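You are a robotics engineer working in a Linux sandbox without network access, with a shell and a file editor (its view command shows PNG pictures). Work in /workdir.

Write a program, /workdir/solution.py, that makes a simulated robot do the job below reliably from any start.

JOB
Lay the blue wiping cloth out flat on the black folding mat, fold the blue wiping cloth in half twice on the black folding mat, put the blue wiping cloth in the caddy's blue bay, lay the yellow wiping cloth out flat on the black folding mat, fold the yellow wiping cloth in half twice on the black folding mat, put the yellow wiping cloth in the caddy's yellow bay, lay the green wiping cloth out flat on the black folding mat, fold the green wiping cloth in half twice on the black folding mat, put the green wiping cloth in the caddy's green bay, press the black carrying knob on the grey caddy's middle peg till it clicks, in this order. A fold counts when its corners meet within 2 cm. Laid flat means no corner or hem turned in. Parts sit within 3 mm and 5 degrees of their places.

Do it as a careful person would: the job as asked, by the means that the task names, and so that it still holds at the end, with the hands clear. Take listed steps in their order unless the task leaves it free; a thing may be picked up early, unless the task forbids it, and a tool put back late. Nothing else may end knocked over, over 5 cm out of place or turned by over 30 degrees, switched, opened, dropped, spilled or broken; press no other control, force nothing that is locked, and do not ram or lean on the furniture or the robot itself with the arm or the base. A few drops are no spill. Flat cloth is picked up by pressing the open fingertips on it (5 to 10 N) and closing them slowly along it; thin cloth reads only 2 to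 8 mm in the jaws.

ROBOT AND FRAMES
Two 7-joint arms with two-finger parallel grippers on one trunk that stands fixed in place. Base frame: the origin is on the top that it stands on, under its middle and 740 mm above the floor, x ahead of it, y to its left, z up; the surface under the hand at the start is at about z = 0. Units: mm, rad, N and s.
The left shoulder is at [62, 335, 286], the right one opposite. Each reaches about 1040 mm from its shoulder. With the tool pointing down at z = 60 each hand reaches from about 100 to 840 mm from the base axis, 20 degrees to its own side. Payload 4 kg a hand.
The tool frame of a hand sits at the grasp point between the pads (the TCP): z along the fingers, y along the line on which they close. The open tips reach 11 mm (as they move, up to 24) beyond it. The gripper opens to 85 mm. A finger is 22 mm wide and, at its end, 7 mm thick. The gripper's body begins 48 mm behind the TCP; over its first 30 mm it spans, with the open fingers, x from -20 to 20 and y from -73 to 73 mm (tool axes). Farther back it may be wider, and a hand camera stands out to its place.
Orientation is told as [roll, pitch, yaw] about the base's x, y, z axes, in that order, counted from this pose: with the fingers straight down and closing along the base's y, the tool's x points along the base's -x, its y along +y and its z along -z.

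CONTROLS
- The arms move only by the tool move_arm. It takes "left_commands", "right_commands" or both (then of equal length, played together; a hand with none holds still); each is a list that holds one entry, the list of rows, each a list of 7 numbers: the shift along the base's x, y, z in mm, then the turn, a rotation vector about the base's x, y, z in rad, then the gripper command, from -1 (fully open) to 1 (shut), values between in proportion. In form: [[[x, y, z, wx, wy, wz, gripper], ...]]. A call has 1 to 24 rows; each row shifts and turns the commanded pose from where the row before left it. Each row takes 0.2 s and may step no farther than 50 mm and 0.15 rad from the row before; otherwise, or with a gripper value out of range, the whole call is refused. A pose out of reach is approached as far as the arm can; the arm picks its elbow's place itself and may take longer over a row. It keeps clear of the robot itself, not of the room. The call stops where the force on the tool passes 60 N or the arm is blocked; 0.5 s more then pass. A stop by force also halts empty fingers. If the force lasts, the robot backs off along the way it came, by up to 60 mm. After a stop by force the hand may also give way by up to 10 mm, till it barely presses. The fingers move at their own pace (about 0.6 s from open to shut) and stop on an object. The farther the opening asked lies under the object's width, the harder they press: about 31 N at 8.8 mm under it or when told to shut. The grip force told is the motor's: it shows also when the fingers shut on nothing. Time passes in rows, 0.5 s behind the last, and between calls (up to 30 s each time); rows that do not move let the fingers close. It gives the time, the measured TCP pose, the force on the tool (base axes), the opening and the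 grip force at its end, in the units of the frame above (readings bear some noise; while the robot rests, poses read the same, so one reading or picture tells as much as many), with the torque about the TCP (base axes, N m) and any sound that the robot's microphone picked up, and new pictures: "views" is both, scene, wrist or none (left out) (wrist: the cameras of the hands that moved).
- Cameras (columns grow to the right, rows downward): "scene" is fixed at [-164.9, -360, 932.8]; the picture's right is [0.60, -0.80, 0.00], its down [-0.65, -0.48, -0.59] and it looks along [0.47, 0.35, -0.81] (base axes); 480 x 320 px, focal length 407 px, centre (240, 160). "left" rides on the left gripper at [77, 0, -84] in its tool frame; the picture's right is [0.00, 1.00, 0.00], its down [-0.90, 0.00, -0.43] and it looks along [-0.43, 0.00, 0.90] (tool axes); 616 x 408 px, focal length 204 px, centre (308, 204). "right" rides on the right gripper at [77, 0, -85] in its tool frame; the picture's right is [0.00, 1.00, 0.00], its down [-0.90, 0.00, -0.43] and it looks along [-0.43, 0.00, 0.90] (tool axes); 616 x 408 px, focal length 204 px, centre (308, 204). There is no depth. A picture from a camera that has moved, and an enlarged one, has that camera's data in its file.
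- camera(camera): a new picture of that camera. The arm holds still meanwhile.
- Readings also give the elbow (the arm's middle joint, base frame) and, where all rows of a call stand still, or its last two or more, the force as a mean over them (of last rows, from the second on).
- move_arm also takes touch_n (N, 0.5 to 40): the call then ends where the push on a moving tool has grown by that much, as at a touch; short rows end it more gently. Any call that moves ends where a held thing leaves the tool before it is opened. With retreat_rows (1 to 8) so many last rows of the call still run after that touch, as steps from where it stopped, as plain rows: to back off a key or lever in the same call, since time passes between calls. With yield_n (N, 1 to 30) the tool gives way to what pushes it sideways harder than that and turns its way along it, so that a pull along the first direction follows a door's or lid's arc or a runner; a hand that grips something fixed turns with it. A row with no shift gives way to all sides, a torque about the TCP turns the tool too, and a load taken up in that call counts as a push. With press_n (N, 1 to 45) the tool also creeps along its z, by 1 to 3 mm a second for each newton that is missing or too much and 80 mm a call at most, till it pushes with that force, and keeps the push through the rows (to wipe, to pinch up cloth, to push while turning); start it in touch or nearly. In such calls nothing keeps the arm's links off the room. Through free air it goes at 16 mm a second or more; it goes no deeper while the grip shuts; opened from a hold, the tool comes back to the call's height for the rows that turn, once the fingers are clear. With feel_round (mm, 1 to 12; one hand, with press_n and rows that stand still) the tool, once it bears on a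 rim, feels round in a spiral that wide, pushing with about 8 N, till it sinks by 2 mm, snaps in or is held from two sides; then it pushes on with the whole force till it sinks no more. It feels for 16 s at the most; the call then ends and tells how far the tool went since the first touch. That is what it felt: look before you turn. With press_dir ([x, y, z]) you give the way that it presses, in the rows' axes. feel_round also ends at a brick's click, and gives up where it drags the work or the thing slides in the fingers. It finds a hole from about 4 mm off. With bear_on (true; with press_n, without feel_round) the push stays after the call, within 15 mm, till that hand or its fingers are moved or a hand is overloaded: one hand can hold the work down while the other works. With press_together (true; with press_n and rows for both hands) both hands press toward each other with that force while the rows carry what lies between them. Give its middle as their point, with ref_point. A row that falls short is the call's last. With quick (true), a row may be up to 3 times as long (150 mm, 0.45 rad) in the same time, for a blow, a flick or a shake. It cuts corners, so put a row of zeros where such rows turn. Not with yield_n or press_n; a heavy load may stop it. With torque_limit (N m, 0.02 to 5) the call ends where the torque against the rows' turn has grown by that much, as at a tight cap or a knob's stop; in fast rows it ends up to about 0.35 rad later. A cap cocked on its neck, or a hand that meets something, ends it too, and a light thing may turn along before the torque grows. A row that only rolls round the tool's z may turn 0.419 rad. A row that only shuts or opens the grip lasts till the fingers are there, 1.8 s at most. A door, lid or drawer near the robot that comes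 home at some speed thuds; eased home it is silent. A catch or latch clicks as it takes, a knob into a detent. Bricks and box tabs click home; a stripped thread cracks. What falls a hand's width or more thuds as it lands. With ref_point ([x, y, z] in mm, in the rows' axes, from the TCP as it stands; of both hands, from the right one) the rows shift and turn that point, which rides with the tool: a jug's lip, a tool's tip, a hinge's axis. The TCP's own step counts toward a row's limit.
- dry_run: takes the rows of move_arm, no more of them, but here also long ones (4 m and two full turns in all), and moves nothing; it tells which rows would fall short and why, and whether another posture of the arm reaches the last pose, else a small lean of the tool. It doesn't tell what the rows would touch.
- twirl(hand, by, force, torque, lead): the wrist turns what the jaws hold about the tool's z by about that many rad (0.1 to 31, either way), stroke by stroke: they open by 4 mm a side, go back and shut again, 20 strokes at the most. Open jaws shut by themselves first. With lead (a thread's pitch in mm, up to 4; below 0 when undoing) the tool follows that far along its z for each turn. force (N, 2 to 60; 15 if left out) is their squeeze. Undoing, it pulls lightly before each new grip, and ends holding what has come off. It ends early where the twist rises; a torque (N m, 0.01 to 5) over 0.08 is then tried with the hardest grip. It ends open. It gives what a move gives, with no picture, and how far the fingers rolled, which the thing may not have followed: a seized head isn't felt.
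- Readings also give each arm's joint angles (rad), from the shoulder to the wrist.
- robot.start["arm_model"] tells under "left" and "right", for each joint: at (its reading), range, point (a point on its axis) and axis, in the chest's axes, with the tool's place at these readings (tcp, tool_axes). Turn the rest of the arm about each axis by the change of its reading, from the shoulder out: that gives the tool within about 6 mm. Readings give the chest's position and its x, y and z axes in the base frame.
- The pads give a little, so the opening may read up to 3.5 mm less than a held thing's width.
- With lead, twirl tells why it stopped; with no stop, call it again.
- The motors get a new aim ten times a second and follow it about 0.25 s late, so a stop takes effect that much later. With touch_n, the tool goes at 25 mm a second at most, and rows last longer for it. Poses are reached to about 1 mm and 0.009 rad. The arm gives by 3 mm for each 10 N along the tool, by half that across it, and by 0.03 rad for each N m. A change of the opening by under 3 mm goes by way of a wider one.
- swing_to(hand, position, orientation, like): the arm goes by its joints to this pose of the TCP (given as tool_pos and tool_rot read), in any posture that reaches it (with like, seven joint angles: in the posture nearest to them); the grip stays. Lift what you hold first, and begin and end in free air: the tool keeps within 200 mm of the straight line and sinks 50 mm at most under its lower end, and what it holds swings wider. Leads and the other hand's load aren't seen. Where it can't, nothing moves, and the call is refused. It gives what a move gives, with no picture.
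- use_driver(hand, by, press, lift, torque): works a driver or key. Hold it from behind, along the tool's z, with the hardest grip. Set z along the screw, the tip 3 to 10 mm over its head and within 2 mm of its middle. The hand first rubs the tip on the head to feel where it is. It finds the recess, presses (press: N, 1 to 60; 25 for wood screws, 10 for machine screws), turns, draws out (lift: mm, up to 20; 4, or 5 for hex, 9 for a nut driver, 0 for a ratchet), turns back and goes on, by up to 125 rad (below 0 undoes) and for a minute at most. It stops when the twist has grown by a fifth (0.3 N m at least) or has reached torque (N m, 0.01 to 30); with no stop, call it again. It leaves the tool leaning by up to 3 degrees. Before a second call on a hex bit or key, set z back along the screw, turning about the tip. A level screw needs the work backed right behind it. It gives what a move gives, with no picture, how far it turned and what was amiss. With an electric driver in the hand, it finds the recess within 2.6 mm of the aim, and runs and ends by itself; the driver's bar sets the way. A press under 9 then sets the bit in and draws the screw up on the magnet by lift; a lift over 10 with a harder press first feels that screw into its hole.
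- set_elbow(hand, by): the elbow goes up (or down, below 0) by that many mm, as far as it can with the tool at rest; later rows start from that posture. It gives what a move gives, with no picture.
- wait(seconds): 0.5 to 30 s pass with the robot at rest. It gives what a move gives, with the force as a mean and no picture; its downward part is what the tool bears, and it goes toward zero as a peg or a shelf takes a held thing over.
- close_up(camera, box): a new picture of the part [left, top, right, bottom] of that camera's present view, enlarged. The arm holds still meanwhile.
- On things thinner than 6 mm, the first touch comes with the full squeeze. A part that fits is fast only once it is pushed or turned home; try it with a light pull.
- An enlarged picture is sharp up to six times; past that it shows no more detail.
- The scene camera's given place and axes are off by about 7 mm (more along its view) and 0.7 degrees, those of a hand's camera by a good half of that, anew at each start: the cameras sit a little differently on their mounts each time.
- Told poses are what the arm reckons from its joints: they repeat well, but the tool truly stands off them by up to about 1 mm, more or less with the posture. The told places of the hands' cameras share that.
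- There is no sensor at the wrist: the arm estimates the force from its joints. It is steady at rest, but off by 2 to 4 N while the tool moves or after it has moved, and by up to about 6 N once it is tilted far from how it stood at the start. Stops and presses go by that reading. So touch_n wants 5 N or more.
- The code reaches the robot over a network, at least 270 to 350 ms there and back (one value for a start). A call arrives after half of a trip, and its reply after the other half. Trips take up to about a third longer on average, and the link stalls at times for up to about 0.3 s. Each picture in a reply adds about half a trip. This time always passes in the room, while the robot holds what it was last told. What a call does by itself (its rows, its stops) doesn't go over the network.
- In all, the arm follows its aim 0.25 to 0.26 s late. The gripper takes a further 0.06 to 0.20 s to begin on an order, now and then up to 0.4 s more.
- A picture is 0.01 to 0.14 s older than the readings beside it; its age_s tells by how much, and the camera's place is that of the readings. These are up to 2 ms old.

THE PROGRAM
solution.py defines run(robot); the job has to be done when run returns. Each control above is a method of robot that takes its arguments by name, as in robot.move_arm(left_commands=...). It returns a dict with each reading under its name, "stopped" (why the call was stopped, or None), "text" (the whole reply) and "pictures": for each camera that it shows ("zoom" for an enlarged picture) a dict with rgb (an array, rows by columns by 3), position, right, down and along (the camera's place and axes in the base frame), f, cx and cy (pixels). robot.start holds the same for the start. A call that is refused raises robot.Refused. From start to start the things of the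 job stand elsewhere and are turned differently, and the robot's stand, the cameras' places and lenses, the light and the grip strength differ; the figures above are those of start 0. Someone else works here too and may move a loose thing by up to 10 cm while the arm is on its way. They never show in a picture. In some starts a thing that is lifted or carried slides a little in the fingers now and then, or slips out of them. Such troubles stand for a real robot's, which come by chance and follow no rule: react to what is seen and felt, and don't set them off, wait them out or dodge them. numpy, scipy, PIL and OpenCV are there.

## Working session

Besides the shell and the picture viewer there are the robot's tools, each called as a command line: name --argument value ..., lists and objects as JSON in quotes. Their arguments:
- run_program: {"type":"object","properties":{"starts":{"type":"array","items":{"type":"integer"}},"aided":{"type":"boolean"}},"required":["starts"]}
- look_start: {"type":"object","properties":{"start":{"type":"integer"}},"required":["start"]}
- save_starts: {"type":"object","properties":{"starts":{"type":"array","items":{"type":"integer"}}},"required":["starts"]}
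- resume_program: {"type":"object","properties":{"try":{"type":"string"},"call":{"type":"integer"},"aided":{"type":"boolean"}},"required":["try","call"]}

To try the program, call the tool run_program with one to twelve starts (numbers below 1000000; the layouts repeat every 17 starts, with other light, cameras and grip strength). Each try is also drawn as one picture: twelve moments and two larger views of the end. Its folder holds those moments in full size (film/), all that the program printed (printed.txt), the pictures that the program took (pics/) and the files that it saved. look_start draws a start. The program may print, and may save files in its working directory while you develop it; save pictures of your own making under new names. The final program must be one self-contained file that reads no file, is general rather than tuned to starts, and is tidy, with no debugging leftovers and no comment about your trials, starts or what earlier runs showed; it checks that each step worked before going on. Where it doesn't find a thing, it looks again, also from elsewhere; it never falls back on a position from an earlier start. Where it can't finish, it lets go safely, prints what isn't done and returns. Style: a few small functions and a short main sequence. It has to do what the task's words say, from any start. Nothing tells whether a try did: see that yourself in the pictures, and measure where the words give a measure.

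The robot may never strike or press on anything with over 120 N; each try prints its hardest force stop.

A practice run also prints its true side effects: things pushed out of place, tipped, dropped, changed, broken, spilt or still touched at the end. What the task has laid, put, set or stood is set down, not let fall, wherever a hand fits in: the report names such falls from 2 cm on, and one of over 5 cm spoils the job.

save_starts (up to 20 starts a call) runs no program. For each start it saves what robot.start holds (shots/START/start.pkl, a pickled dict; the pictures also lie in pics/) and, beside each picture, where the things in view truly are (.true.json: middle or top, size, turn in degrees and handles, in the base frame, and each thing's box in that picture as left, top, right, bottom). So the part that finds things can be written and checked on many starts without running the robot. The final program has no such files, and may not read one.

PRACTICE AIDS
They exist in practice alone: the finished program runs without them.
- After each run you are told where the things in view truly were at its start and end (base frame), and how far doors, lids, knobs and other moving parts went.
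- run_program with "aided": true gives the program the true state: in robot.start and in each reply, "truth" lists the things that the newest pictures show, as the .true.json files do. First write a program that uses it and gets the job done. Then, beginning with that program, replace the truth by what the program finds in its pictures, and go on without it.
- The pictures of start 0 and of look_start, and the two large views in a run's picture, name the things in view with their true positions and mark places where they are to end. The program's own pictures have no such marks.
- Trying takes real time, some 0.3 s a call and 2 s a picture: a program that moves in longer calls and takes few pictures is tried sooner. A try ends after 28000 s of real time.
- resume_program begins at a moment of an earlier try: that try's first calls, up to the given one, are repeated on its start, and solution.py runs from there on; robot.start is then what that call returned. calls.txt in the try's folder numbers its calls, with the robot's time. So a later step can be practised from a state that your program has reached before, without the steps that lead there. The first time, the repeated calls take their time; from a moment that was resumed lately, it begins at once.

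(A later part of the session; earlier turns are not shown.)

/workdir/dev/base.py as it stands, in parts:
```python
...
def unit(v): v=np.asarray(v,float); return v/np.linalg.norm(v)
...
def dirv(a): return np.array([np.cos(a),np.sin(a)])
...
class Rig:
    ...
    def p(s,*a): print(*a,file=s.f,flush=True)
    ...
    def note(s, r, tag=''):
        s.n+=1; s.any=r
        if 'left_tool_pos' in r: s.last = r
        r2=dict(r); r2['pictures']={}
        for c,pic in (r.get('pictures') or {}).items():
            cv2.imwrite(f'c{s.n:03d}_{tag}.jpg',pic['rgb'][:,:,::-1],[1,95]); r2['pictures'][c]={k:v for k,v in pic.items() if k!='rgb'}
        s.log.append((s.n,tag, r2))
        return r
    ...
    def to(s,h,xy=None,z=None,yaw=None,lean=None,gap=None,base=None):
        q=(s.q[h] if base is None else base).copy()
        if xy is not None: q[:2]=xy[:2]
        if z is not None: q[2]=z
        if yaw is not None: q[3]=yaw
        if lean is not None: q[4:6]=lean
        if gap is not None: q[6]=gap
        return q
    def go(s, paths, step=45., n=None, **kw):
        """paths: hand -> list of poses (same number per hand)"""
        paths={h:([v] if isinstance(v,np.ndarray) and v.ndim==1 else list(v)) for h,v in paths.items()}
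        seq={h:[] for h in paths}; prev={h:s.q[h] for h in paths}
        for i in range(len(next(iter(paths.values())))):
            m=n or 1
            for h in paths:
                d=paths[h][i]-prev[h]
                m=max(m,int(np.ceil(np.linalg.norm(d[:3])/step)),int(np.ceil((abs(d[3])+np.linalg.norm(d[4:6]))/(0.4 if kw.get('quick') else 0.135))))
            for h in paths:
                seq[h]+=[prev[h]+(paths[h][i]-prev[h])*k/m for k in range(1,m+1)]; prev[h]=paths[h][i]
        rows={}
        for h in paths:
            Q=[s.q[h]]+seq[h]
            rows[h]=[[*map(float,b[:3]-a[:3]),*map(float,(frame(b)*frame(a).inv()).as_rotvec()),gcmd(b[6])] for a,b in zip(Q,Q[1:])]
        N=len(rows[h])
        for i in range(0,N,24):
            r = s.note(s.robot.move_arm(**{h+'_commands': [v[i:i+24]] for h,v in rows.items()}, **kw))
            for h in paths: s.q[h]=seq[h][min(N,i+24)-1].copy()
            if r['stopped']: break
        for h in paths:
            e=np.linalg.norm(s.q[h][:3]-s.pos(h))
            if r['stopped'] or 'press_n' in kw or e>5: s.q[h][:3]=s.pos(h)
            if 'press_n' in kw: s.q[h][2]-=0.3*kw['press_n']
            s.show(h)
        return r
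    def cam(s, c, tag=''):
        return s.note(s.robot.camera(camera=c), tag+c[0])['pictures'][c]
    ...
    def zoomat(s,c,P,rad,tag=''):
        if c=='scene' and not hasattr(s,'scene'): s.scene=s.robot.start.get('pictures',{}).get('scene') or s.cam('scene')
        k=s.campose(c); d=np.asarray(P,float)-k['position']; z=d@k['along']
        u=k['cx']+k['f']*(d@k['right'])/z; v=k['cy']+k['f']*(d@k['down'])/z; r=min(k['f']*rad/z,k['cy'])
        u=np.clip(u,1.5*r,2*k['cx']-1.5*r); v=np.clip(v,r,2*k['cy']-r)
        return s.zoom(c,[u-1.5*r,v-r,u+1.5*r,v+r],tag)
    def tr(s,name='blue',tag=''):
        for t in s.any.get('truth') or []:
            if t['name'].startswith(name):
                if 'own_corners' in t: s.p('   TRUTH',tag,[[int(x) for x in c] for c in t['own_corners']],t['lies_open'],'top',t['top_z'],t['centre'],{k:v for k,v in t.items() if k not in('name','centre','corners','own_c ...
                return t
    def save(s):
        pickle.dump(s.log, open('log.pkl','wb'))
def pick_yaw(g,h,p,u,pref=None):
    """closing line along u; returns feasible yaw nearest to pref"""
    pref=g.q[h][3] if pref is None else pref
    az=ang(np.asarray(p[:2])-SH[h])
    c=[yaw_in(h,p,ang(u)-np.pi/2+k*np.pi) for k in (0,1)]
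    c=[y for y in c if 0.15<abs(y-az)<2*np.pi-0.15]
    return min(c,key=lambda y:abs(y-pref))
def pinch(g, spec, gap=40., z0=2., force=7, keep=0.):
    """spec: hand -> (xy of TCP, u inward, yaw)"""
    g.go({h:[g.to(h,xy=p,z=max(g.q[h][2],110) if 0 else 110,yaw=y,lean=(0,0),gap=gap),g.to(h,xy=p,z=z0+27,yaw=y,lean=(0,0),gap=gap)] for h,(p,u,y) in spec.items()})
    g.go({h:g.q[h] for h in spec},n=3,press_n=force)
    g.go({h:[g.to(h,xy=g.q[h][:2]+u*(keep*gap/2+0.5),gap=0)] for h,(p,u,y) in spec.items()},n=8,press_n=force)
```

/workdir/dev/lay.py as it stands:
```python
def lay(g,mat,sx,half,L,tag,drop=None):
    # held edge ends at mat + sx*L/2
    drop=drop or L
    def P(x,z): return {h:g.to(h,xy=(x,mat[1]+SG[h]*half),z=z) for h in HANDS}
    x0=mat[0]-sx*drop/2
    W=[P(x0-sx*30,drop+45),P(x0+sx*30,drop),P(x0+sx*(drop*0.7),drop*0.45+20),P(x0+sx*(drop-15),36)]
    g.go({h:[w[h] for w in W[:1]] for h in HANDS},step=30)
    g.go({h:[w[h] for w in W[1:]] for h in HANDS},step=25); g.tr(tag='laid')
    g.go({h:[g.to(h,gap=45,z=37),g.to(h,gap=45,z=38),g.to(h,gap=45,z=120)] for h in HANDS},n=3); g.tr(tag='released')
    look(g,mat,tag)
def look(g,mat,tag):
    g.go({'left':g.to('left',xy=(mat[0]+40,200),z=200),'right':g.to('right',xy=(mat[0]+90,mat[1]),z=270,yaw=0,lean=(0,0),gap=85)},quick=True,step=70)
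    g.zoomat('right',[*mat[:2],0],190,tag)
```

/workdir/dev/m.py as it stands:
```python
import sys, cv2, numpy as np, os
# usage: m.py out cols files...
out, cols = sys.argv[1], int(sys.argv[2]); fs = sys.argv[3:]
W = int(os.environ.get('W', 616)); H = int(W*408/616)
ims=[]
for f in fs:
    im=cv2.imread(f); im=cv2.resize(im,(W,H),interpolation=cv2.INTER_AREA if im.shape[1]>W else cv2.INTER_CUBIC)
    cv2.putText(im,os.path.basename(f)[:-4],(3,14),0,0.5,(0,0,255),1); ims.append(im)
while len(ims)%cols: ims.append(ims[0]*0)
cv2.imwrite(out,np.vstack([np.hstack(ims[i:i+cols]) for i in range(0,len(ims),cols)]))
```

resume_program --try "004_start5" --call 17 --aided true

```text
start 5: the program ran to its end; ended at 63 s after 18 calls; force stops 0; side effects: none; picture: runs/005_start5/film.png
truly, at the start (base frame, mm): blue wiping cloth middle [339.0, -49.0, 17.0], its own corners [[345.0, 41.0, 3.0], [382.0, -77.0, 3.0], [373.0, -162.0, 11.0], [297.0, -19.0, 4.0]], 42% lying open; black folding mat top [360.0, -95.0, 2.0], turned -90.0 degrees; caddy's blue bay top [278.0, 166.0, 4.0], turned -90.0 degrees; yellow wiping cloth middle [246.0, -372.0, 23.0], its own corners [[181.0, -368.0, 5.0], [192.0, -438.0, 6.0], [364.0, -379.0, 1.0], [238.0, -269.0, 1.0]], 33% lying open; caddy's yellow bay top [278.0, 331.0, 4.0], turned -90.0 degrees; green wiping cloth middle [506.0, -396.0, 17.0], its own corners [[432.0, -331.0, 23.0], [527.0, -343.0, 1.0], [599.0, -369.0, 1.0], [562.0, -504.0, 7.0]], 36% lying open; caddy's green bay top [443.0, 166.0, 4.0], turned -90.0 degrees; black carrying knob middle [405.0, 313.0, 29.0], turned -152.0 degrees; grey caddy middle [360.0, 248.0, 27.0], turned -90.0 degrees; glove box middle [670.0, 140.0, 30.0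], turned -93.0 degrees; swab box middle [670.0, -70.0, 23.0], turned -91.0 degrees; hand paste tin middle [670.0, -260.0, 30.0], turned -90.0 degrees
truly, at the end (base frame, mm): blue wiping cloth middle [350.0, -76.0, 4.0], its own corners [[455.0, 60.0, 3.0], [479.0, -180.0, 3.0], [247.0, -204.0, 3.0], [267.0, -12.0, 9.0]], 93% lying open; black folding mat top [360.0, -95.0, 2.0], turned -90.0 degrees; caddy's blue bay top [278.0, 166.0, 4.0], turned -90.0 degrees; yellow wiping cloth middle [246.0, -372.0, 23.0], its own corners [[181.0, -368.0, 5.0], [192.0, -438.0, 6.0], [364.0, -379.0, 1.0], [238.0, -269.0, 1.0]], 33% lying open; caddy's yellow bay top [278.0, 331.0, 4.0], turned -90.0 degrees; green wiping cloth middle [506.0, -396.0, 17.0], its own corners [[432.0, -331.0, 23.0], [527.0, -343.0, 1.0], [599.0, -369.0, 1.0], [562.0, -504.0, 7.0]], 36% lying open; caddy's green bay top [443.0, 166.0, 4.0], turned -90.0 degrees; black carrying knob middle [405.0, 313.0, 29.0], turned -152.0 degrees; grey caddy middle [360.0, 248.0, 27.0], turned -90.0 degrees; glove box middle [670.0, 140.0, 30.0], turned -93.0 degrees; swab box middle [670.0, -70.0, 23.0], turned -91.0 degrees; hand paste tin middle [670.0, -260.0, 30.0], turned -90.0 degrees
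```

```bash
cd /workdir; D=$(ls -d runs/* | tail -1); echo $D; cut -c1-170 $D/log.txt;  W=500 python3 dev/m.py v/a.png 3 $(ls $D/c0*.jpg | grep -v _s.jpg)
```

```text
runs/005_start5
   TRUTH  [[472, 26, 9], [480, -202, 3], [317, -258, 3], [286, -30, 3]] 0.86 top 22.0 [406.0, -111.0, 6.0] {}
#4 [5] t=41.0 l p=[302.1, -40.6, 29.2] yaw=0.98 F=[0.4, -0.1, -1.1] o=45.2 ff=0.0 j7=1.114 el=[223, 108, 604] 
#4 [5] t=41.0 r p=[327.4, -240.5, 29.5] yaw=-0.54 F=[-0.2, 2.4, -2.3] o=46.0 ff=0.1 j7=0.885 el=[364, -486, 531] 
#5 [8] t=42.5 l p=[302.5, -41.0, 24.7] yaw=0.98 F=[0.8, 1.4, 9.2] o=45.6 ff=1.9 j7=1.115 el=[226, 106, 601] 
#5 [8] t=42.5 r p=[328.4, -239.2, 24.2] yaw=-0.54 F=[-2.7, 0.8, 7.8] o=46.8 ff=2.2 j7=0.86 el=[369, -485, 525] 
#6 [14] t=44.9 l p=[321.4, -53.8, 27.2] yaw=0.98 F=[-1.8, 1.5, 8.4] o=2.0 ff=36.5 j7=1.138 el=[237, 104, 593] 
#6 [14] t=44.9 r p=[338.7, -220.1, 27.3] yaw=-0.54 F=[0.2, -2.4, 6.1] o=1.6 ff=37.2 j7=0.888 el=[378, -472, 522] 
   TRUTH pinched [[476, 27, 4], [480, -202, 3], [340, -221, 6], [321, -54, 2]] 0.77 top 23.0 [406.0, -112.0, 7.0] {}
#9 [28] t=48.3 l p=[360.4, -10.5, 298.5] yaw=0.79 F=[1.3, -0.9, -0.2] o=2.0 ff=36.8 j7=1.466 el=[175, 232, 678] 
#9 [28] t=48.3 r p=[360.3, -178.6, 299.9] yaw=-0.79 F=[0.5, 1.8, -0.1] o=1.6 ff=36.3 j7=1.173 el=[248, -472, 635] 
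   TRUTH up [[425, 57, 108], [385, -177, 75], [362, -180, 278], [362, -13, 266]] 0.24 top 288.0 [378.0, -75.0, 195.0] {}
#12 [39] t=51.3 l p=[497.7, -10.5, 258.6] yaw=0.79 F=[1.3, -1.5, -1.0] o=2.0 ff=36.8 j7=1.649 el=[266, 196, 627] 
#12 [39] t=51.3 r p=[497.9, -178.4, 259.7] yaw=-0.79 F=[0.0, 0.5, -1.3] o=1.6 ff=36.6 j7=1.328 el=[339, -449, 577] 
#13 [54] t=54.9 l p=[267.3, -10.5, 34.6] yaw=0.79 F=[-0.3, -0.7, 0.4] o=2.0 ff=37.0 j7=1.225 el=[209, 126, 622] 
#13 [54] t=54.9 r p=[267.3, -178.2, 35.8] yaw=-0.79 F=[-1.1, 0.2, -1.0] o=1.6 ff=36.5 j7=0.33 el=[364, -372, 574] 
   TRUTH laid [[455, 60, 3], [479, -180, 3], [269, -180, 14], [269, -14, 3]] 0.88 top 26.0 [351.0, -76.0, 5.0] {}
#14 [61] t=58.6 l p=[267.2, -11.1, 119.1] yaw=0.79 F=[0.8, -1.5, -1.0] o=45.2 ff=0.0 j7=1.244 el=[179, 182, 662] 
#14 [61] t=58.6 r p=[267.5, -179.5, 120.9] yaw=-0.79 F=[0.9, 2.2, -0.9] o=44.8 ff=0.1 j7=0.693 el=[295, -428, 621] 
   TRUTH released [[455, 60, 3], [479, -180, 3], [247, -204, 3], [267, -12, 9]] 0.93 top 20.0 [350.0, -76.0, 4.0] {}
#15 [62] t=60.8 l p=[399.6, 201.6, 198.3] yaw=0.79 F=[0.8, -1.8, -0.4] o=45.2 ff=0.1 j7=1.983 el=[164, 303, 692] 
#15 [62] t=60.8 r p=[450.1, -95.7, 269.5] yaw=0.00 F=[0.7, 0.6, -1.2] o=85.2 ff=0.1 j7=1.822 el=[378, -398, 553] 
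   TRUTH  [[455, 60, 3], [479, -180, 3], [247, -204, 3], [267, -12, 9]] 0.93 top 20.0 [350.0, -76.0, 4.0] {}
```

View /workdir/v/a.png

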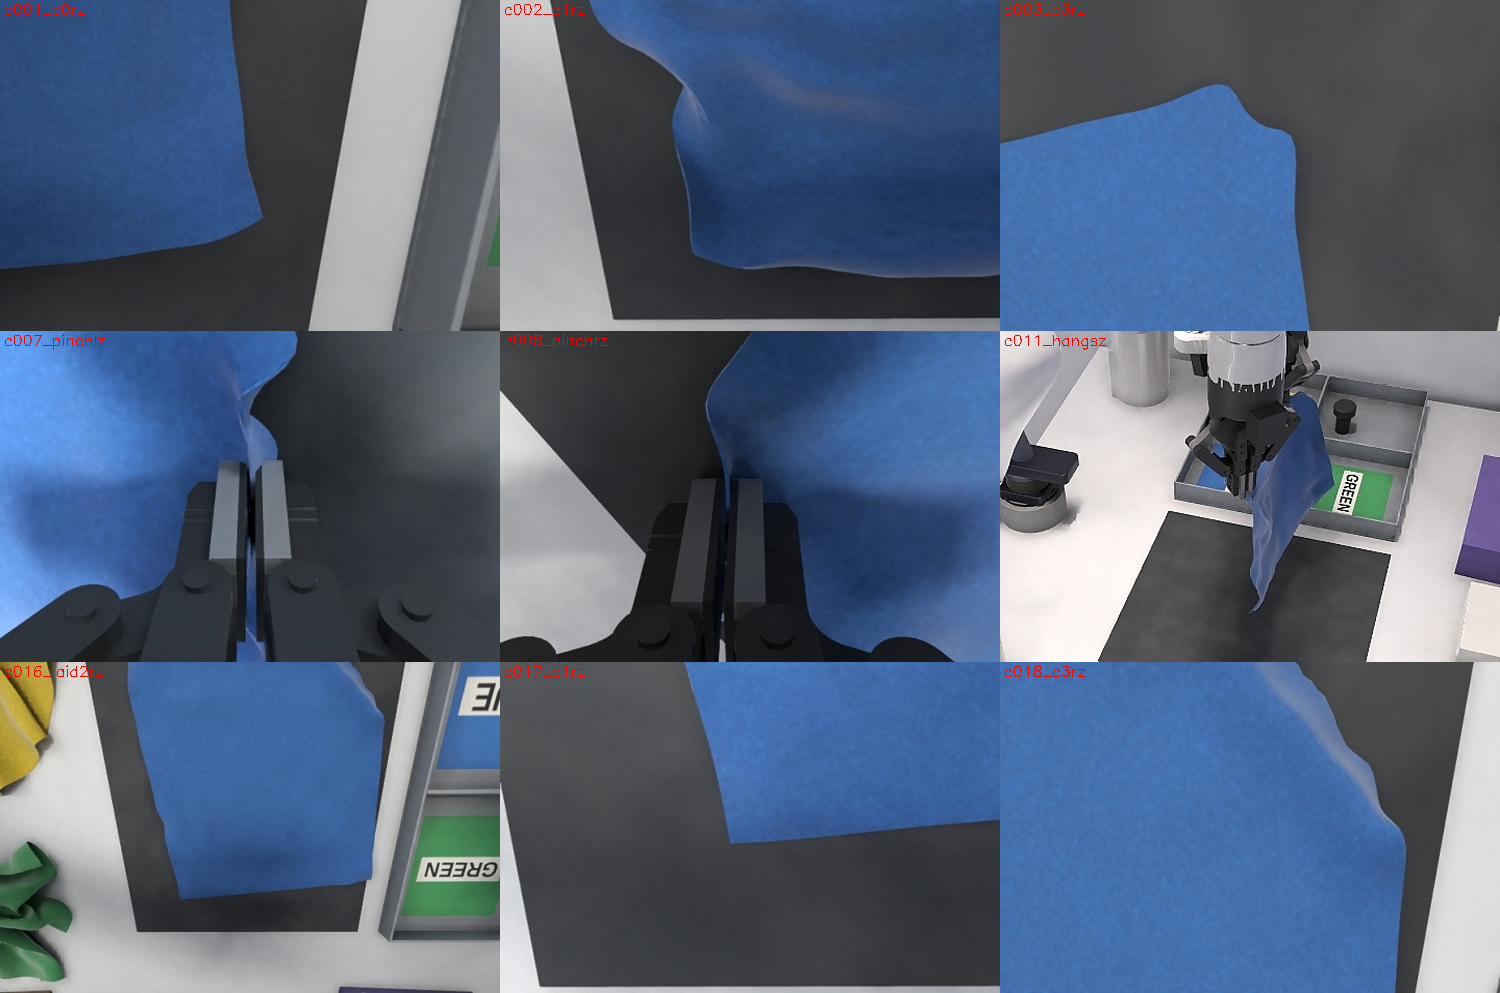

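```bash
cd /workdir
cat > dev/e5.py <<'E'
def run(robot):
    g = Rig(robot)
    try:
        t=g.tr(); mat=np.array([360,-95,2.])
        C=np.array(t['own_corners']); m=np.array(t['centre'])
        g.go({'right':g.to('right',xy=(380,-230),z=130,yaw=0,lean=(0,0.3))})
        spec={}
        for h,c in (('left',C[0]),):
            u=unit((m-c)[:2]); p=c[:2]+u*20; spec[h]=(p,u,pick_yaw(g,h,p,u))
        pinch(g,spec,gap=46,keep=1); g.tr(tag='pinched')
        g.go({'left':g.to('left',xy=(400,-20),z=380)}); 
        def see(tag):
            C=np.array(g.tr(tag=tag)['own_corners']); g.p([round(np.linalg.norm(C[i]-C[i-1])) for i in range(4)])
            g.zoomat('right',C[3],50,tag)
        g.cam('right','all')
        see('up')
        g.note(robot.wait(seconds=3)); see('wait')
        q=g.q['left']
        g.go({'left':[q+[0,0,d,0,0,0,0] for d in (100,0,100,0,100,0)]},quick=True,step=140); see('shake')
        g.go({'left':[q+[d,0,0,0,0,0,0] for d in (60,-60,60,-60,60,0)]},quick=True,step=140); see('shake')
        g.note(robot.wait(seconds=2)); see('wait')
    finally:
        g.save()
E
cat dev/base.py dev/lay.py dev/e5.py > solution.py
cat > dev/last.sh <<'E'
#!/bin/bash
cd /workdir; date; D=$(ls -d runs/* | tail -1); echo $D; grep -E "${1:-.}" $D/log.txt | cut -c1-${CW:-150};  W=${W:-500} python3 dev/m.py v/a.png ${COLS:-3} $(ls $D/c*.jpg | grep -v _s.jpg)
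E
chmod +x dev/last.sh
```

```text
(no output)
```

resume_program --try "004_start5" --call 17 --aided true

```text
start 5: the program ran to its end; ended at 65 s after 15 calls; force stops 0; side effects: wc blue is still touched; picture: runs/006_start5/film.png
truly, at the start (base frame, mm): blue wiping cloth middle [339.0, -49.0, 17.0], its own corners [[345.0, 41.0, 3.0], [382.0, -77.0, 3.0], [373.0, -162.0, 11.0], [297.0, -19.0, 4.0]], 42% lying open; black folding mat top [360.0, -95.0, 2.0], turned -90.0 degrees; caddy's blue bay top [278.0, 166.0, 4.0], turned -90.0 degrees; yellow wiping cloth middle [246.0, -372.0, 23.0], its own corners [[181.0, -368.0, 5.0], [192.0, -438.0, 6.0], [364.0, -379.0, 1.0], [238.0, -269.0, 1.0]], 33% lying open; caddy's yellow bay top [278.0, 331.0, 4.0], turned -90.0 degrees; green wiping cloth middle [506.0, -396.0, 17.0], its own corners [[432.0, -331.0, 23.0], [527.0, -343.0, 1.0], [599.0, -369.0, 1.0], [562.0, -504.0, 7.0]], 36% lying open; caddy's green bay top [443.0, 166.0, 4.0], turned -90.0 degrees; black carrying knob middle [405.0, 313.0, 29.0], turned -152.0 degrees; grey caddy middle [360.0, 248.0, 27.0], turned -90.0 degrees; glove box middle [670.0, 140.0, 30.0], turned -93.0 degrees; swab box middle [670.0, -70.0, 23.0], turned -91.0 degrees; hand paste tin middle [670.0, -260.0, 30.0], turned -90.0 degrees
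truly, at the end (base frame, mm): blue wiping cloth middle [406.0, -25.0, 230.0], its own corners [[417.0, -19.0, 342.0], [428.0, -54.0, 172.0], [413.0, 28.0, 76.0], [377.0, 10.0, 185.0]], 13% lying open; black folding mat top [360.0, -95.0, 2.0], turned -90.0 degrees; caddy's blue bay top [278.0, 166.0, 4.0], turned -90.0 degrees; yellow wiping cloth middle [246.0, -372.0, 23.0], its own corners [[181.0, -368.0, 5.0], [192.0, -438.0, 6.0], [364.0, -379.0, 1.0], [238.0, -269.0, 1.0]], 33% lying open; caddy's yellow bay top [278.0, 331.0, 4.0], turned -90.0 degrees; green wiping cloth middle [506.0, -396.0, 17.0], its own corners [[432.0, -331.0, 23.0], [527.0, -343.0, 1.0], [599.0, -369.0, 1.0], [562.0, -504.0, 7.0]], 36% lying open; caddy's green bay top [443.0, 166.0, 4.0], turned -90.0 degrees; black carrying knob middle [405.0, 313.0, 29.0], turned -152.0 degrees; hand paste tin middle [670.0, -260.0, 30.0], turned -90.0 degrees; swab box middle [670.0, -70.0, 23.0], turned -91.0 degrees; hairnet box middle [670.0, -460.0, 35.0], turned -87.0 degrees
```

```bash
/workdir/dev/last.sh
```

```text
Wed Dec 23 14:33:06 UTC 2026
runs/006_start5
   TRUTH  [[472, 26, 9], [480, -202, 3], [317, -258, 3], [286, -30, 3]] 0.86 top 22.0 [406.0, -111.0, 6.0] {}
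#1 [1] t=38.5 r p=[380.0, -229.6, 129.9] yaw=0.00 F=[-0.9, 0.1, 0.0] o=85.2 ff=0.0 j7=1.847 el=[305, -624, 460] 
#2 [3] t=41.0 l p=[462.9, 7.9, 28.4] yaw=-0.45 F=[0.9, -0.2, 0.2] o=45.2 ff=0.1 j7=2.428 el=[373, 226, 546] 
#3 [5] t=42.4 l p=[463.8, 7.7, 24.4] yaw=-0.45 F=[1.4, 0.5, 6.5] o=45.2 ff=0.8 j7=2.424 el=[375, 224, 544] 
#4 [9] t=44.8 l p=[453.9, -13.4, 26.8] yaw=-0.45 F=[1.3, 1.4, 6.2] o=2.0 ff=36.5 j7=2.396 el=[370, 210, 541] 
   TRUTH pinched [[452, -11, 2], [481, -202, 3], [316, -257, 3], [287, -28, 3]] 0.82 top 21.0 [405.0, -113.0, 5.0] {}
#5 [14] t=47.2 l p=[398.7, -19.0, 378.0] yaw=-0.45 F=[0.4, -1.4, -1.5] o=2.0 ff=36.4 j7=2.524 el=[252, 257, 653] 
   TRUTH up [[397, -16, 350], [370, -66, 177], [456, 8, 77], [387, 21, 187]] 0.12 top 370.0 [405.0, -29.0, 231.0] {}
[167, 182, 151, 130]
   TRUTH wait [[397, -16, 350], [386, -73, 176], [446, 21, 77], [370, 16, 186]] 0.13 top 370.0 [405.0, -28.0, 231.0] {}
[169, 183, 149, 133]
#10 [34] t=56.7 l p=[398.6, -19.1, 378.2] yaw=-0.45 F=[1.0, -1.0, -0.3] o=2.0 ff=36.5 j7=2.525 el=[252, 259, 653] 
   TRUTH shake [[398, -16, 350], [388, -73, 176], [449, 20, 78], [372, 20, 187]] 0.12 top 370.0 [407.0, -28.0, 231.0] {}
[169, 183, 148, 133]
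#12 [44] t=60.8 l p=[400.0, -19.5, 377.6] yaw=-0.45 F=[1.0, -1.1, -1.2] o=2.0 ff=36.9 j7=2.524 el=[255, 258, 652] 
   TRUTH shake [[417, -18, 344], [466, -20, 176], [516, 65, 109], [412, 55, 201]] 0.14 top 370.0 [440.0, -1.0, 237.0] {}
[161, 175, 119, 139]
   TRUTH wait [[417, -19, 342], [434, -46, 172], [431, 34, 78], [381, 18, 186]] 0.13 top 370.0 [411.0, -21.0, 230.0] {}
[164, 173, 123, 120]
```

View /workdir/v/a.png

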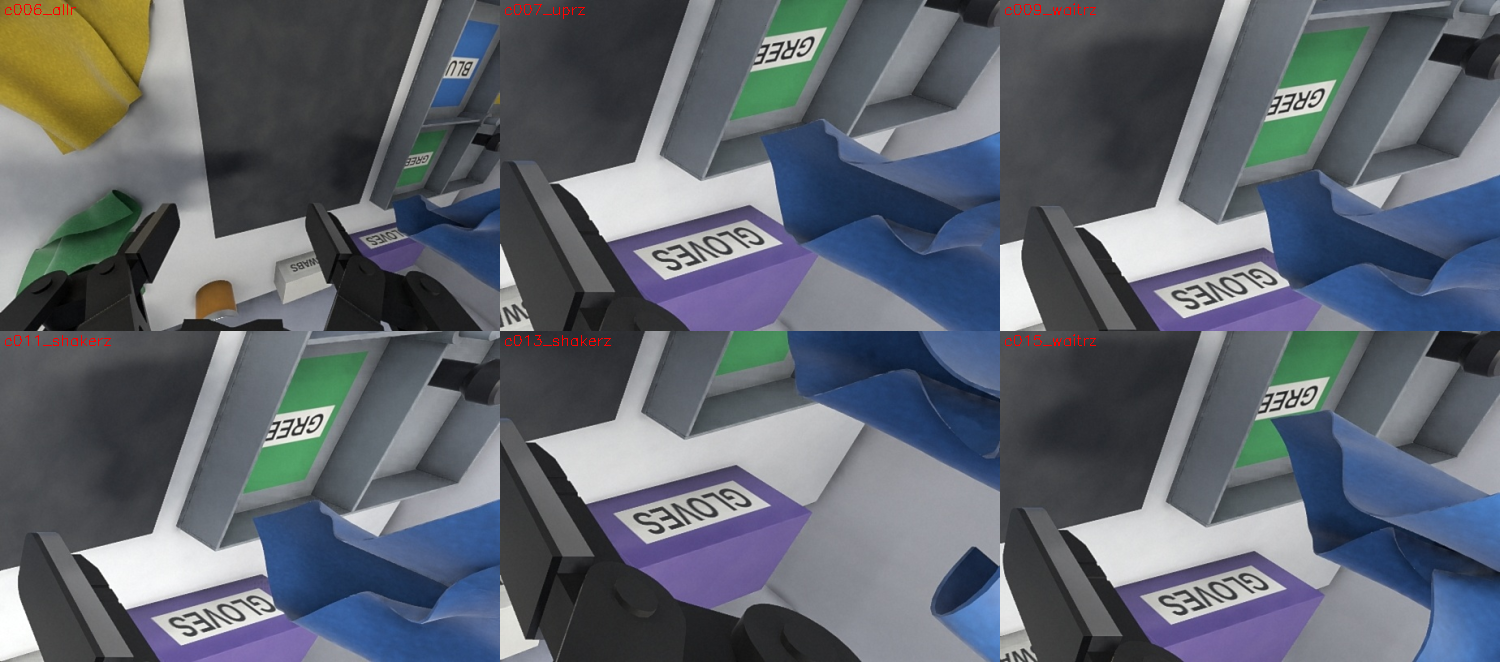

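```bash
cd /workdir; cat > dev/e5.py <<'E'
def run(robot):
    g = Rig(robot)
    try:
        t=g.tr(); mat=np.array([360,-95,2.])
        C=np.array(t['own_corners']); m=np.array(t['centre'])
        g.go({'right':g.to('right',xy=(300,-330),z=130,yaw=-0.3)})
        g.zoomat('scene',C[3],60,'flat')
        spec={}
        for h,c in (('left',C[1]),):
            u=unit((m-c)[:2]); p=c[:2]+u*20; spec[h]=(p,u,pick_yaw(g,h,p,u))
        pinch(g,spec,gap=46,keep=1); g.tr(tag='pinched')
        g.go({'left':g.to('left',xy=(400,-150),z=380)}); 
        def see(tag):
            C=np.array(g.tr(tag=tag)['own_corners']); g.p([round(np.linalg.norm(C[i]-C[i-1])) for i in range(4)])
            g.zoomat('scene',[400,-150,170],130,tag)
        see('up')
        for i in range(4):
            g.go({'left':g.to('left',yaw=g.q['left'][3]+1.2)}); g.note(robot.wait(seconds=1)); see('turn')
    finally:
        g.save()
E
cat dev/base.py dev/lay.py dev/e5.py > solution.py
```

```text
(no output)
```

resume_program --try "004_start5" --call 17 --aided true

```text
start 5: the program ran to its end; ended at 70 s after 20 calls; force stops 0; side effects: wc blue is still touched; picture: runs/007_start5/film.png
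truly, at the start (base frame, mm): blue wiping cloth middle [339.0, -49.0, 17.0], its own corners [[345.0, 41.0, 3.0], [382.0, -77.0, 3.0], [373.0, -162.0, 11.0], [297.0, -19.0, 4.0]], 42% lying open; black folding mat top [360.0, -95.0, 2.0], turned -90.0 degrees; caddy's blue bay top [278.0, 166.0, 4.0], turned -90.0 degrees; yellow wiping cloth middle [246.0, -372.0, 23.0], its own corners [[181.0, -368.0, 5.0], [192.0, -438.0, 6.0], [364.0, -379.0, 1.0], [238.0, -269.0, 1.0]], 33% lying open; caddy's yellow bay top [278.0, 331.0, 4.0], turned -90.0 degrees; green wiping cloth middle [506.0, -396.0, 17.0], its own corners [[432.0, -331.0, 23.0], [527.0, -343.0, 1.0], [599.0, -369.0, 1.0], [562.0, -504.0, 7.0]], 36% lying open; caddy's green bay top [443.0, 166.0, 4.0], turned -90.0 degrees; black carrying knob middle [405.0, 313.0, 29.0], turned -152.0 degrees; grey caddy middle [360.0, 248.0, 27.0], turned -90.0 degrees; glove box middle [670.0, 140.0, 30.0], turned -93.0 degrees; swab box middle [670.0, -70.0, 23.0], turned -91.0 degrees; hand paste tin middle [670.0, -260.0, 30.0], turned -90.0 degrees
truly, at the end (base frame, mm): blue wiping cloth middle [403.0, -153.0, 258.0], its own corners [[425.0, -203.0, 182.0], [398.0, -168.0, 318.0], [360.0, -174.0, 240.0], [400.0, -132.0, 108.0]], 18% lying open; black folding mat top [360.0, -95.0, 2.0], turned -90.0 degrees; yellow wiping cloth middle [246.0, -372.0, 23.0], its own corners [[181.0, -368.0, 5.0], [192.0, -438.0, 6.0], [364.0, -379.0, 1.0], [238.0, -269.0, 1.0]], 33% lying open; green wiping cloth middle [506.0, -396.0, 17.0], its own corners [[432.0, -331.0, 23.0], [527.0, -343.0, 1.0], [599.0, -369.0, 1.0], [562.0, -504.0, 7.0]], 36% lying open; caddy's green bay top [443.0, 166.0, 4.0], turned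 -90.0 degrees; black carrying knob middle [405.0, 313.0, 29.0], turned -152.0 degrees; hand paste tin middle [670.0, -260.0, 30.0], turned -90.0 degrees; hairnet box middle [670.0, -460.0, 35.0], turned -87.0 degrees
```

```bash
/workdir/dev/last.sh '^[^#]'
```

```text
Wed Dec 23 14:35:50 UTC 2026
runs/007_start5
   TRUTH  [[472, 26, 9], [480, -202, 3], [317, -258, 3], [286, -30, 3]] 0.86 top 22.0 [406.0, -111.0, 6.0] {}
   TRUTH pinched [[476, 28, 4], [457, -172, 2], [316, -258, 3], [285, -30, 3]] 0.82 top 26.0 [403.0, -107.0, 6.0] {}
   TRUTH up [[456, -137, 177], [412, -157, 324], [417, -192, 238], [388, -150, 106]] 0.18 top 371.0 [404.0, -145.0, 256.0] {}
[99, 155, 93, 142]
   TRUTH turn [[399, -84, 179], [413, -136, 323], [456, -164, 236], [397, -157, 106]] 0.17 top 371.0 [396.0, -141.0, 256.0] {}
[103, 154, 101, 143]
   TRUTH turn [[343, -119, 181], [394, -127, 324], [419, -101, 237], [409, -159, 107]] 0.18 top 371.0 [391.0, -145.0, 257.0] {}
[107, 152, 94, 143]
   TRUTH turn [[354, -194, 183], [379, -153, 319], [361, -109, 238], [413, -146, 108]] 0.19 top 371.0 [395.0, -155.0, 258.0] {}
[107, 144, 94, 145]
   TRUTH turn [[425, -204, 183], [398, -168, 318], [354, -170, 239], [400, -131, 108]] 0.19 top 371.0 [404.0, -152.0, 258.0] {}
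[108, 142, 90, 144]
```

View /workdir/v/a.png

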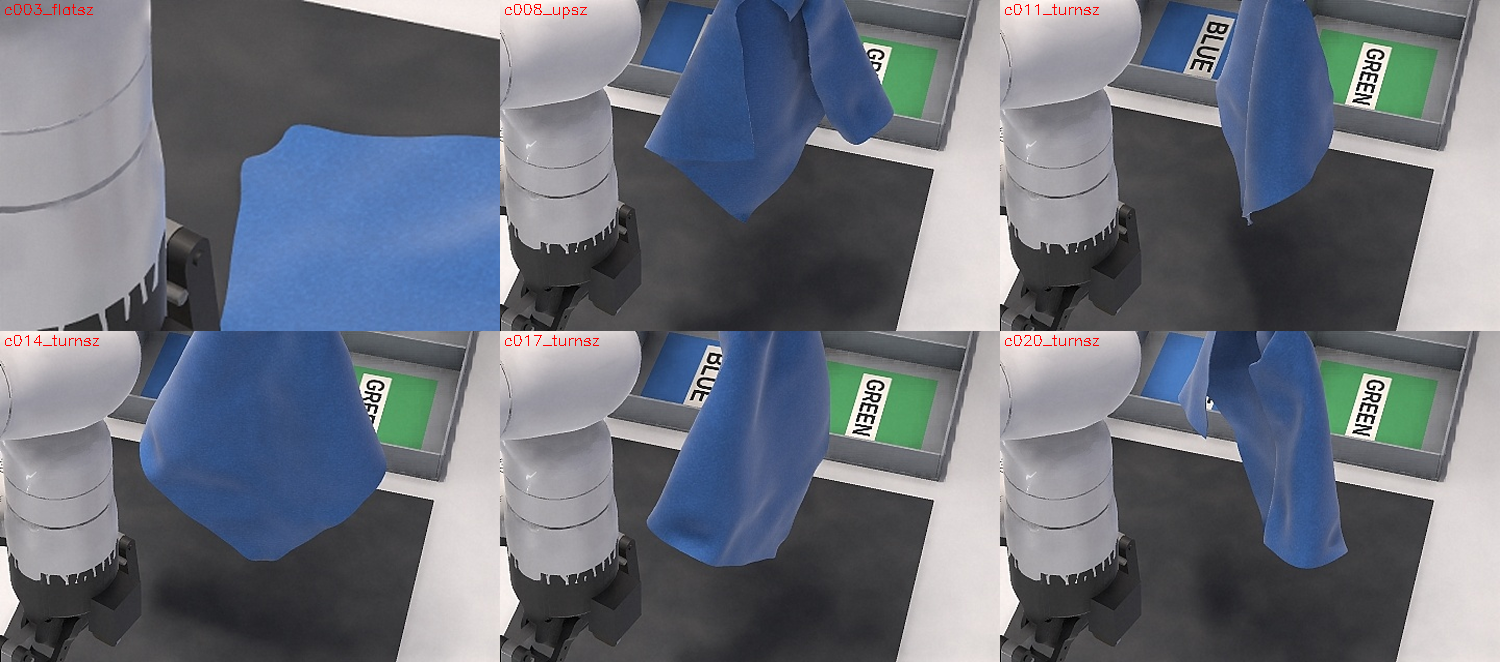

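```bash
cd /workdir; cat > dev/e6.py <<'E'
def run(robot):
    g = Rig(robot)
    try:
        t=g.tr(); mat=np.array([360,-95,2.])
        u=unit([0.87,-0.5]); h='right'
        def F(): return np.array(g.tr()['own_corners'][3])
        def see(tag):
            g.go({h:g.to(h,z=110)}); f=F(); g.zoomat(h,f,45,tag); return f
        f=F(); yaw=pick_yaw(g,h,f,u)
        g.go({h:g.to(h,xy=f[:2]+[40,0],z=110,yaw=0,gap=85)}); g.zoomat(h,f,30,'before')
        g.go({h:g.to(h,xy=f[:2]+[-130,-60],z=90,yaw=0.2,lean=(0.3,0),gap=85)}); g.zoomat(h,f,30,'side')
        for off,d in ((5,30),(-3,30),(0,-30)):
            f=F()
            g.go({h:[g.to(h,xy=f[:2]+u*off,z=z,yaw=yaw,lean=(0,0),gap=0) for z in (80,31)]})
            g.go({h:g.q[h]},n=3,press_n=7)
            g.go({h:g.to(h,xy=g.q[h][:2]+u*d)},n=8,press_n=7); g.tr()
            g.go({h:[g.to(h,z=80),g.to(h,xy=g.q[h][:2]+dirv(yaw)*40,z=110,gap=85)]})
            g.zoomat(h,F(),45,f'rub{off}_{d}')
        f=F(); v=np.array([-u[1],u[0]]); p=f[:2]-u*12; yaw=pick_yaw(g,h,p,v)
        pinch(g,{h:(p,v,yaw)},gap=50); g.tr(); g.zoomat(h,F(),45,'pinch')
        g.go({h:[g.to(h,z=50),g.to(h,z=50,gap=40),g.to(h,xy=g.q[h][:2]+dirv(yaw)*40,z=110,gap=85)]},n=3)
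        g.zoomat(h,F(),45,'pinched')
    finally:
        g.save()
E
cat dev/base.py dev/lay.py dev/e6.py > solution.py
```

```text
(no output)
```

resume_program --try "004_start5" --call 17 --aided true

```text
start 5: the program ran to its end; ended at 78 s after 25 calls; force stops 0; side effects: none; picture: runs/008_start5/film.png
truly, at the start (base frame, mm): blue wiping cloth middle [339.0, -49.0, 17.0], its own corners [[345.0, 41.0, 3.0], [382.0, -77.0, 3.0], [373.0, -162.0, 11.0], [297.0, -19.0, 4.0]], 42% lying open; black folding mat top [360.0, -95.0, 2.0], turned -90.0 degrees; caddy's blue bay top [278.0, 166.0, 4.0], turned -90.0 degrees; yellow wiping cloth middle [246.0, -372.0, 23.0], its own corners [[181.0, -368.0, 5.0], [192.0, -438.0, 6.0], [364.0, -379.0, 1.0], [238.0, -269.0, 1.0]], 33% lying open; caddy's yellow bay top [278.0, 331.0, 4.0], turned -90.0 degrees; green wiping cloth middle [506.0, -396.0, 17.0], its own corners [[432.0, -331.0, 23.0], [527.0, -343.0, 1.0], [599.0, -369.0, 1.0], [562.0, -504.0, 7.0]], 36% lying open; caddy's green bay top [443.0, 166.0, 4.0], turned -90.0 degrees; black carrying knob middle [405.0, 313.0, 29.0], turned -152.0 degrees; grey caddy middle [360.0, 248.0, 27.0], turned -90.0 degrees; glove box middle [670.0, 140.0, 30.0], turned -93.0 degrees; swab box middle [670.0, -70.0, 23.0], turned -91.0 degrees; hand paste tin middle [670.0, -260.0, 30.0], turned -90.0 degrees
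truly, at the end (base frame, mm): blue wiping cloth middle [406.0, -111.0, 6.0], its own corners [[472.0, 26.0, 9.0], [480.0, -202.0, 3.0], [317.0, -258.0, 3.0], [288.0, -27.0, 3.0]], 86% lying open; black folding mat top [360.0, -95.0, 2.0], turned -90.0 degrees; caddy's blue bay top [278.0, 166.0, 4.0], turned -90.0 degrees; yellow wiping cloth middle [246.0, -372.0, 23.0], its own corners [[181.0, -368.0, 5.0], [192.0, -438.0, 6.0], [364.0, -379.0, 1.0], [238.0, -269.0, 1.0]], 33% lying open; green wiping cloth middle [506.0, -396.0, 17.0], its own corners [[432.0, -331.0, 23.0], [527.0, -343.0, 1.0], [599.0, -369.0, 1.0], [562.0, -504.0, 7.0]], 36% lying open; caddy's green bay top [443.0, 166.0, 4.0], turned -90.0 degrees; black carrying knob middle [405.0, 313.0, 29.0], turned -152.0 degrees; grey caddy middle [360.0, 248.0, 27.0], turned -90.0 degrees; glove box middle [670.0, 140.0, 30.0], turned -93.0 degrees; swab box middle [670.0, -70.0, 23.0], turned -91.0 degrees; hand paste tin middle [670.0, -260.0, 30.0], turned -90.0 degrees
```

```bash
/workdir/dev/last.sh '^[^#]'
```

```text
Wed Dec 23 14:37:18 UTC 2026
runs/008_start5
   TRUTH  [[472, 26, 9], [480, -202, 3], [317, -258, 3], [286, -30, 3]] 0.86 top 22.0 [406.0, -111.0, 6.0] {}
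   TRUTH  [[472, 26, 9], [480, -202, 3], [317, -258, 3], [286, -30, 3]] 0.86 top 22.0 [406.0, -111.0, 6.0] {}
   TRUTH  [[472, 26, 9], [480, -202, 3], [317, -258, 3], [286, -30, 3]] 0.86 top 22.0 [406.0, -111.0, 6.0] {}
   TRUTH  [[472, 26, 9], [480, -202, 3], [317, -258, 3], [286, -30, 3]] 0.86 top 22.0 [406.0, -111.0, 6.0] {}
   TRUTH  [[472, 26, 9], [480, -202, 3], [317, -258, 3], [286, -30, 3]] 0.86 top 22.0 [406.0, -111.0, 6.0] {}
   TRUTH  [[472, 26, 9], [480, -202, 3], [317, -258, 3], [286, -30, 3]] 0.86 top 22.0 [406.0, -111.0, 6.0] {}
   TRUTH  [[472, 26, 9], [480, -202, 3], [317, -258, 3], [286, -30, 3]] 0.86 top 22.0 [406.0, -111.0, 6.0] {}
   TRUTH  [[472, 26, 9], [480, -202, 3], [317, -258, 3], [286, -30, 3]] 0.86 top 22.0 [406.0, -111.0, 6.0] {}
   TRUTH  [[472, 26, 9], [480, -202, 3], [317, -258, 3], [286, -30, 3]] 0.86 top 22.0 [406.0, -111.0, 6.0] {}
   TRUTH  [[472, 26, 9], [480, -202, 3], [317, -258, 3], [286, -30, 3]] 0.86 top 22.0 [406.0, -111.0, 6.0] {}
   TRUTH  [[472, 26, 9], [480, -202, 3], [317, -258, 3], [286, -30, 3]] 0.86 top 22.0 [406.0, -111.0, 6.0] {}
   TRUTH  [[472, 26, 9], [480, -202, 3], [317, -258, 3], [286, -30, 3]] 0.86 top 22.0 [406.0, -111.0, 6.0] {}
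   TRUTH  [[472, 26, 9], [480, -202, 3], [317, -258, 3], [288, -27, 3]] 0.86 top 22.0 [406.0, -111.0, 6.0] {}
   TRUTH  [[472, 26, 9], [480, -202, 3], [317, -258, 3], [288, -27, 3]] 0.86 top 22.0 [406.0, -111.0, 6.0] {}
   TRUTH  [[472, 26, 9], [480, -202, 3], [317, -258, 3], [288, -27, 3]] 0.86 top 22.0 [406.0, -111.0, 6.0] {}
```

View /workdir/v/a.png

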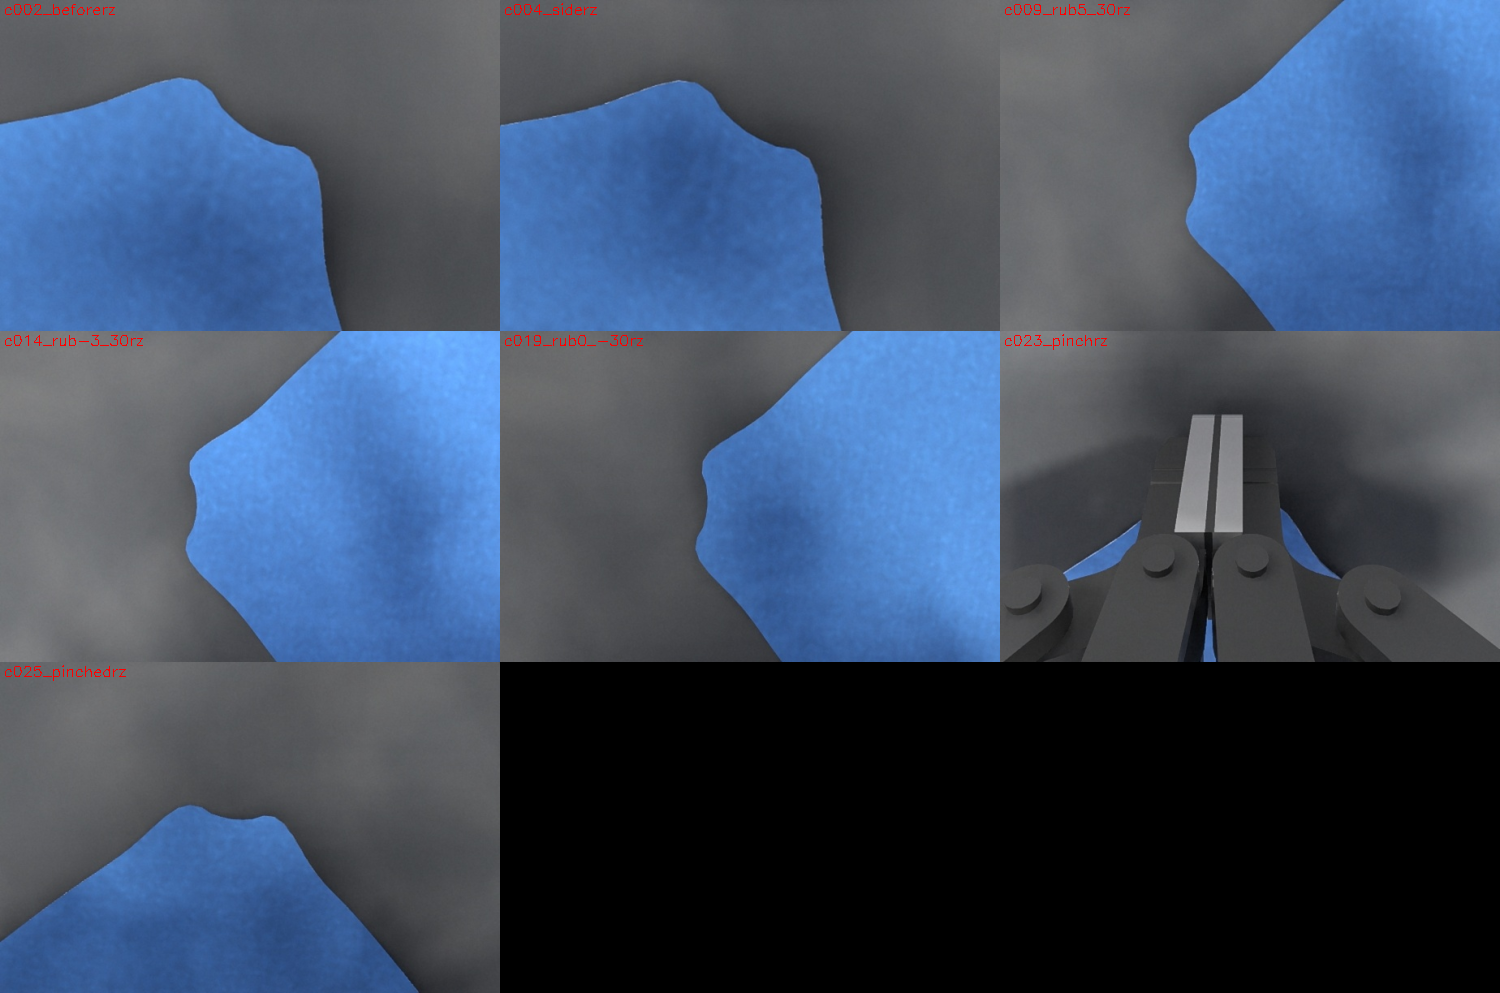

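```bash
cd /workdir; grep '^#' runs/008_start5/log.txt | cut -c1-110 | sed -n 3,22p
```

```text
#5 [8] t=45.5 r p=[299.3, -34.8, 88.8] yaw=-2.09 F=[0.7, -0.1, -1.9] o=8.4 ff=0.0 j7=-1.206 el=[426, -348, 492
#6 [9] t=46.9 r p=[300.2, -34.3, 86.7] yaw=-2.09 F=[-0.3, -0.8, 0.2] o=0.0 ff=29.5 j7=-1.208 el=[427, -348, 49
#7 [12] t=49.4 r p=[329.5, -45.8, 70.9] yaw=-2.09 F=[-1.5, 0.7, 0.7] o=0.0 ff=29.4 j7=-1.114 el=[439, -376, 46
#8 [13] t=51.0 r p=[309.6, -80.8, 111.5] yaw=-2.09 F=[0.1, 0.2, -1.8] o=84.8 ff=0.0 j7=-1.082 el=[409, -415, 5
#10 [16] t=53.3 r p=[290.3, -41.2, 90.0] yaw=-2.09 F=[-0.5, 0.3, -0.8] o=0.0 ff=29.4 j7=-1.241 el=[421, -347, 
#11 [16] t=54.5 r p=[291.3, -40.7, 87.3] yaw=-2.09 F=[-2.0, 0.1, -0.7] o=0.0 ff=29.5 j7=-1.243 el=[423, -347, 
#12 [19] t=56.9 r p=[321.3, -51.1, 69.5] yaw=-2.09 F=[-1.7, 1.4, 1.2] o=0.0 ff=30.1 j7=-1.152 el=[435, -374, 4
#13 [20] t=58.3 r p=[300.8, -86.1, 112.0] yaw=-2.09 F=[1.2, 1.6, -0.5] o=85.2 ff=0.0 j7=-1.114 el=[404, -416, 
#15 [22] t=60.0 r p=[289.2, -41.8, 88.1] yaw=-2.09 F=[-0.5, 0.3, -0.3] o=0.0 ff=26.5 j7=-1.248 el=[423, -346, 
#16 [23] t=61.3 r p=[291.4, -41.4, 86.5] yaw=-2.09 F=[0.1, 0.2, 0.4] o=0.0 ff=26.4 j7=-1.246 el=[423, -347, 49
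#17 [24] t=62.3 r p=[291.4, -41.5, 86.5] yaw=-2.09 F=[1.2, 0.9, 0.7] o=0.0 ff=27.2 j7=-1.248 el=[428, -347, 48
#18 [26] t=64.9 r p=[270.8, -76.6, 110.7] yaw=-2.09 F=[-1.2, 1.4, 0.0] o=85.2 ff=0.0 j7=-1.246 el=[402, -382, 
#20 [30] t=69.0 r p=[274.0, -23.4, 30.0] yaw=-0.52 F=[-0.8, 0.2, -1.6] o=50.0 ff=0.0 j7=0.728 el=[479, -361, 3
#21 [31] t=70.5 r p=[272.9, -23.6, 26.3] yaw=-0.52 F=[1.9, -0.8, 8.1] o=50.8 ff=2.2 j7=0.719 el=[479, -357, 31
#22 [36] t=73.2 r p=[272.8, -23.9, 28.3] yaw=-0.52 F=[0.0, -3.6, 6.0] o=0.0 ff=30.3 j7=0.73 el=[479, -359, 314
#24 [42] t=77.1 r p=[307.4, -42.7, 109.2] yaw=-0.52 F=[-1.7, 1.4, -1.4] o=85.2 ff=0.1 j7=0.86 el=[469, -393, 3
```

```bash
cd /workdir; python3 - <<'E'
import pickle
L=pickle.load(open('runs/008_start5/log.pkl','rb'))
for n,tag,r in L:
    if n in (3,5): print(n, r['left_tool_pos'], r['left_elbow'], r['right_tool_pos'], r['right_joint angles'], r['text'][r['text'].find('chest axes'):])
E
```

```text
3 [400.3, 200.1, 199.5] [194.0, 360.0, 684.1] [344.5, -45.3, 140.8] [3.06, -0.998, 1.614, 1.953, 1.065, 1.326, 1.333] chest axes: [[1.0, 0.0, 0.0], [0.0, 1.0, 0.0], [0.0, 0.0, 1.0]]
5 [400.3, 200.1, 199.6] [193.0, 359.9, 684.0] [299.3, -34.8, 88.8] [3.058, -1.072, 1.607, 2.36, 1.539, 1.108, -1.206] chest axes: [[1.0, 0.0, 0.0], [0.0, 1.0, 0.0], [0.0, 0.0, 1.0]]
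```

```bash
cd /workdir
sed -i "/'side')/d" dev/e6.py; python3 - <<'E'
s=open('/workdir/dev/base.py').read()
s=s.replace("            if r['stopped'] or 'press_n' in kw or e>5:","            if e>8 and 'press_n' not in kw and not r['stopped']: s.p('SHORT',h,round(e),r[h+'_joint angles'])\n            if r['stopped'] or 'press_n' in kw or e>5:")
open('/workdir/dev/base.py','w').write(s)
E
cat dev/base.py dev/lay.py dev/e6.py > solution.py
```

```text
(no output)
```

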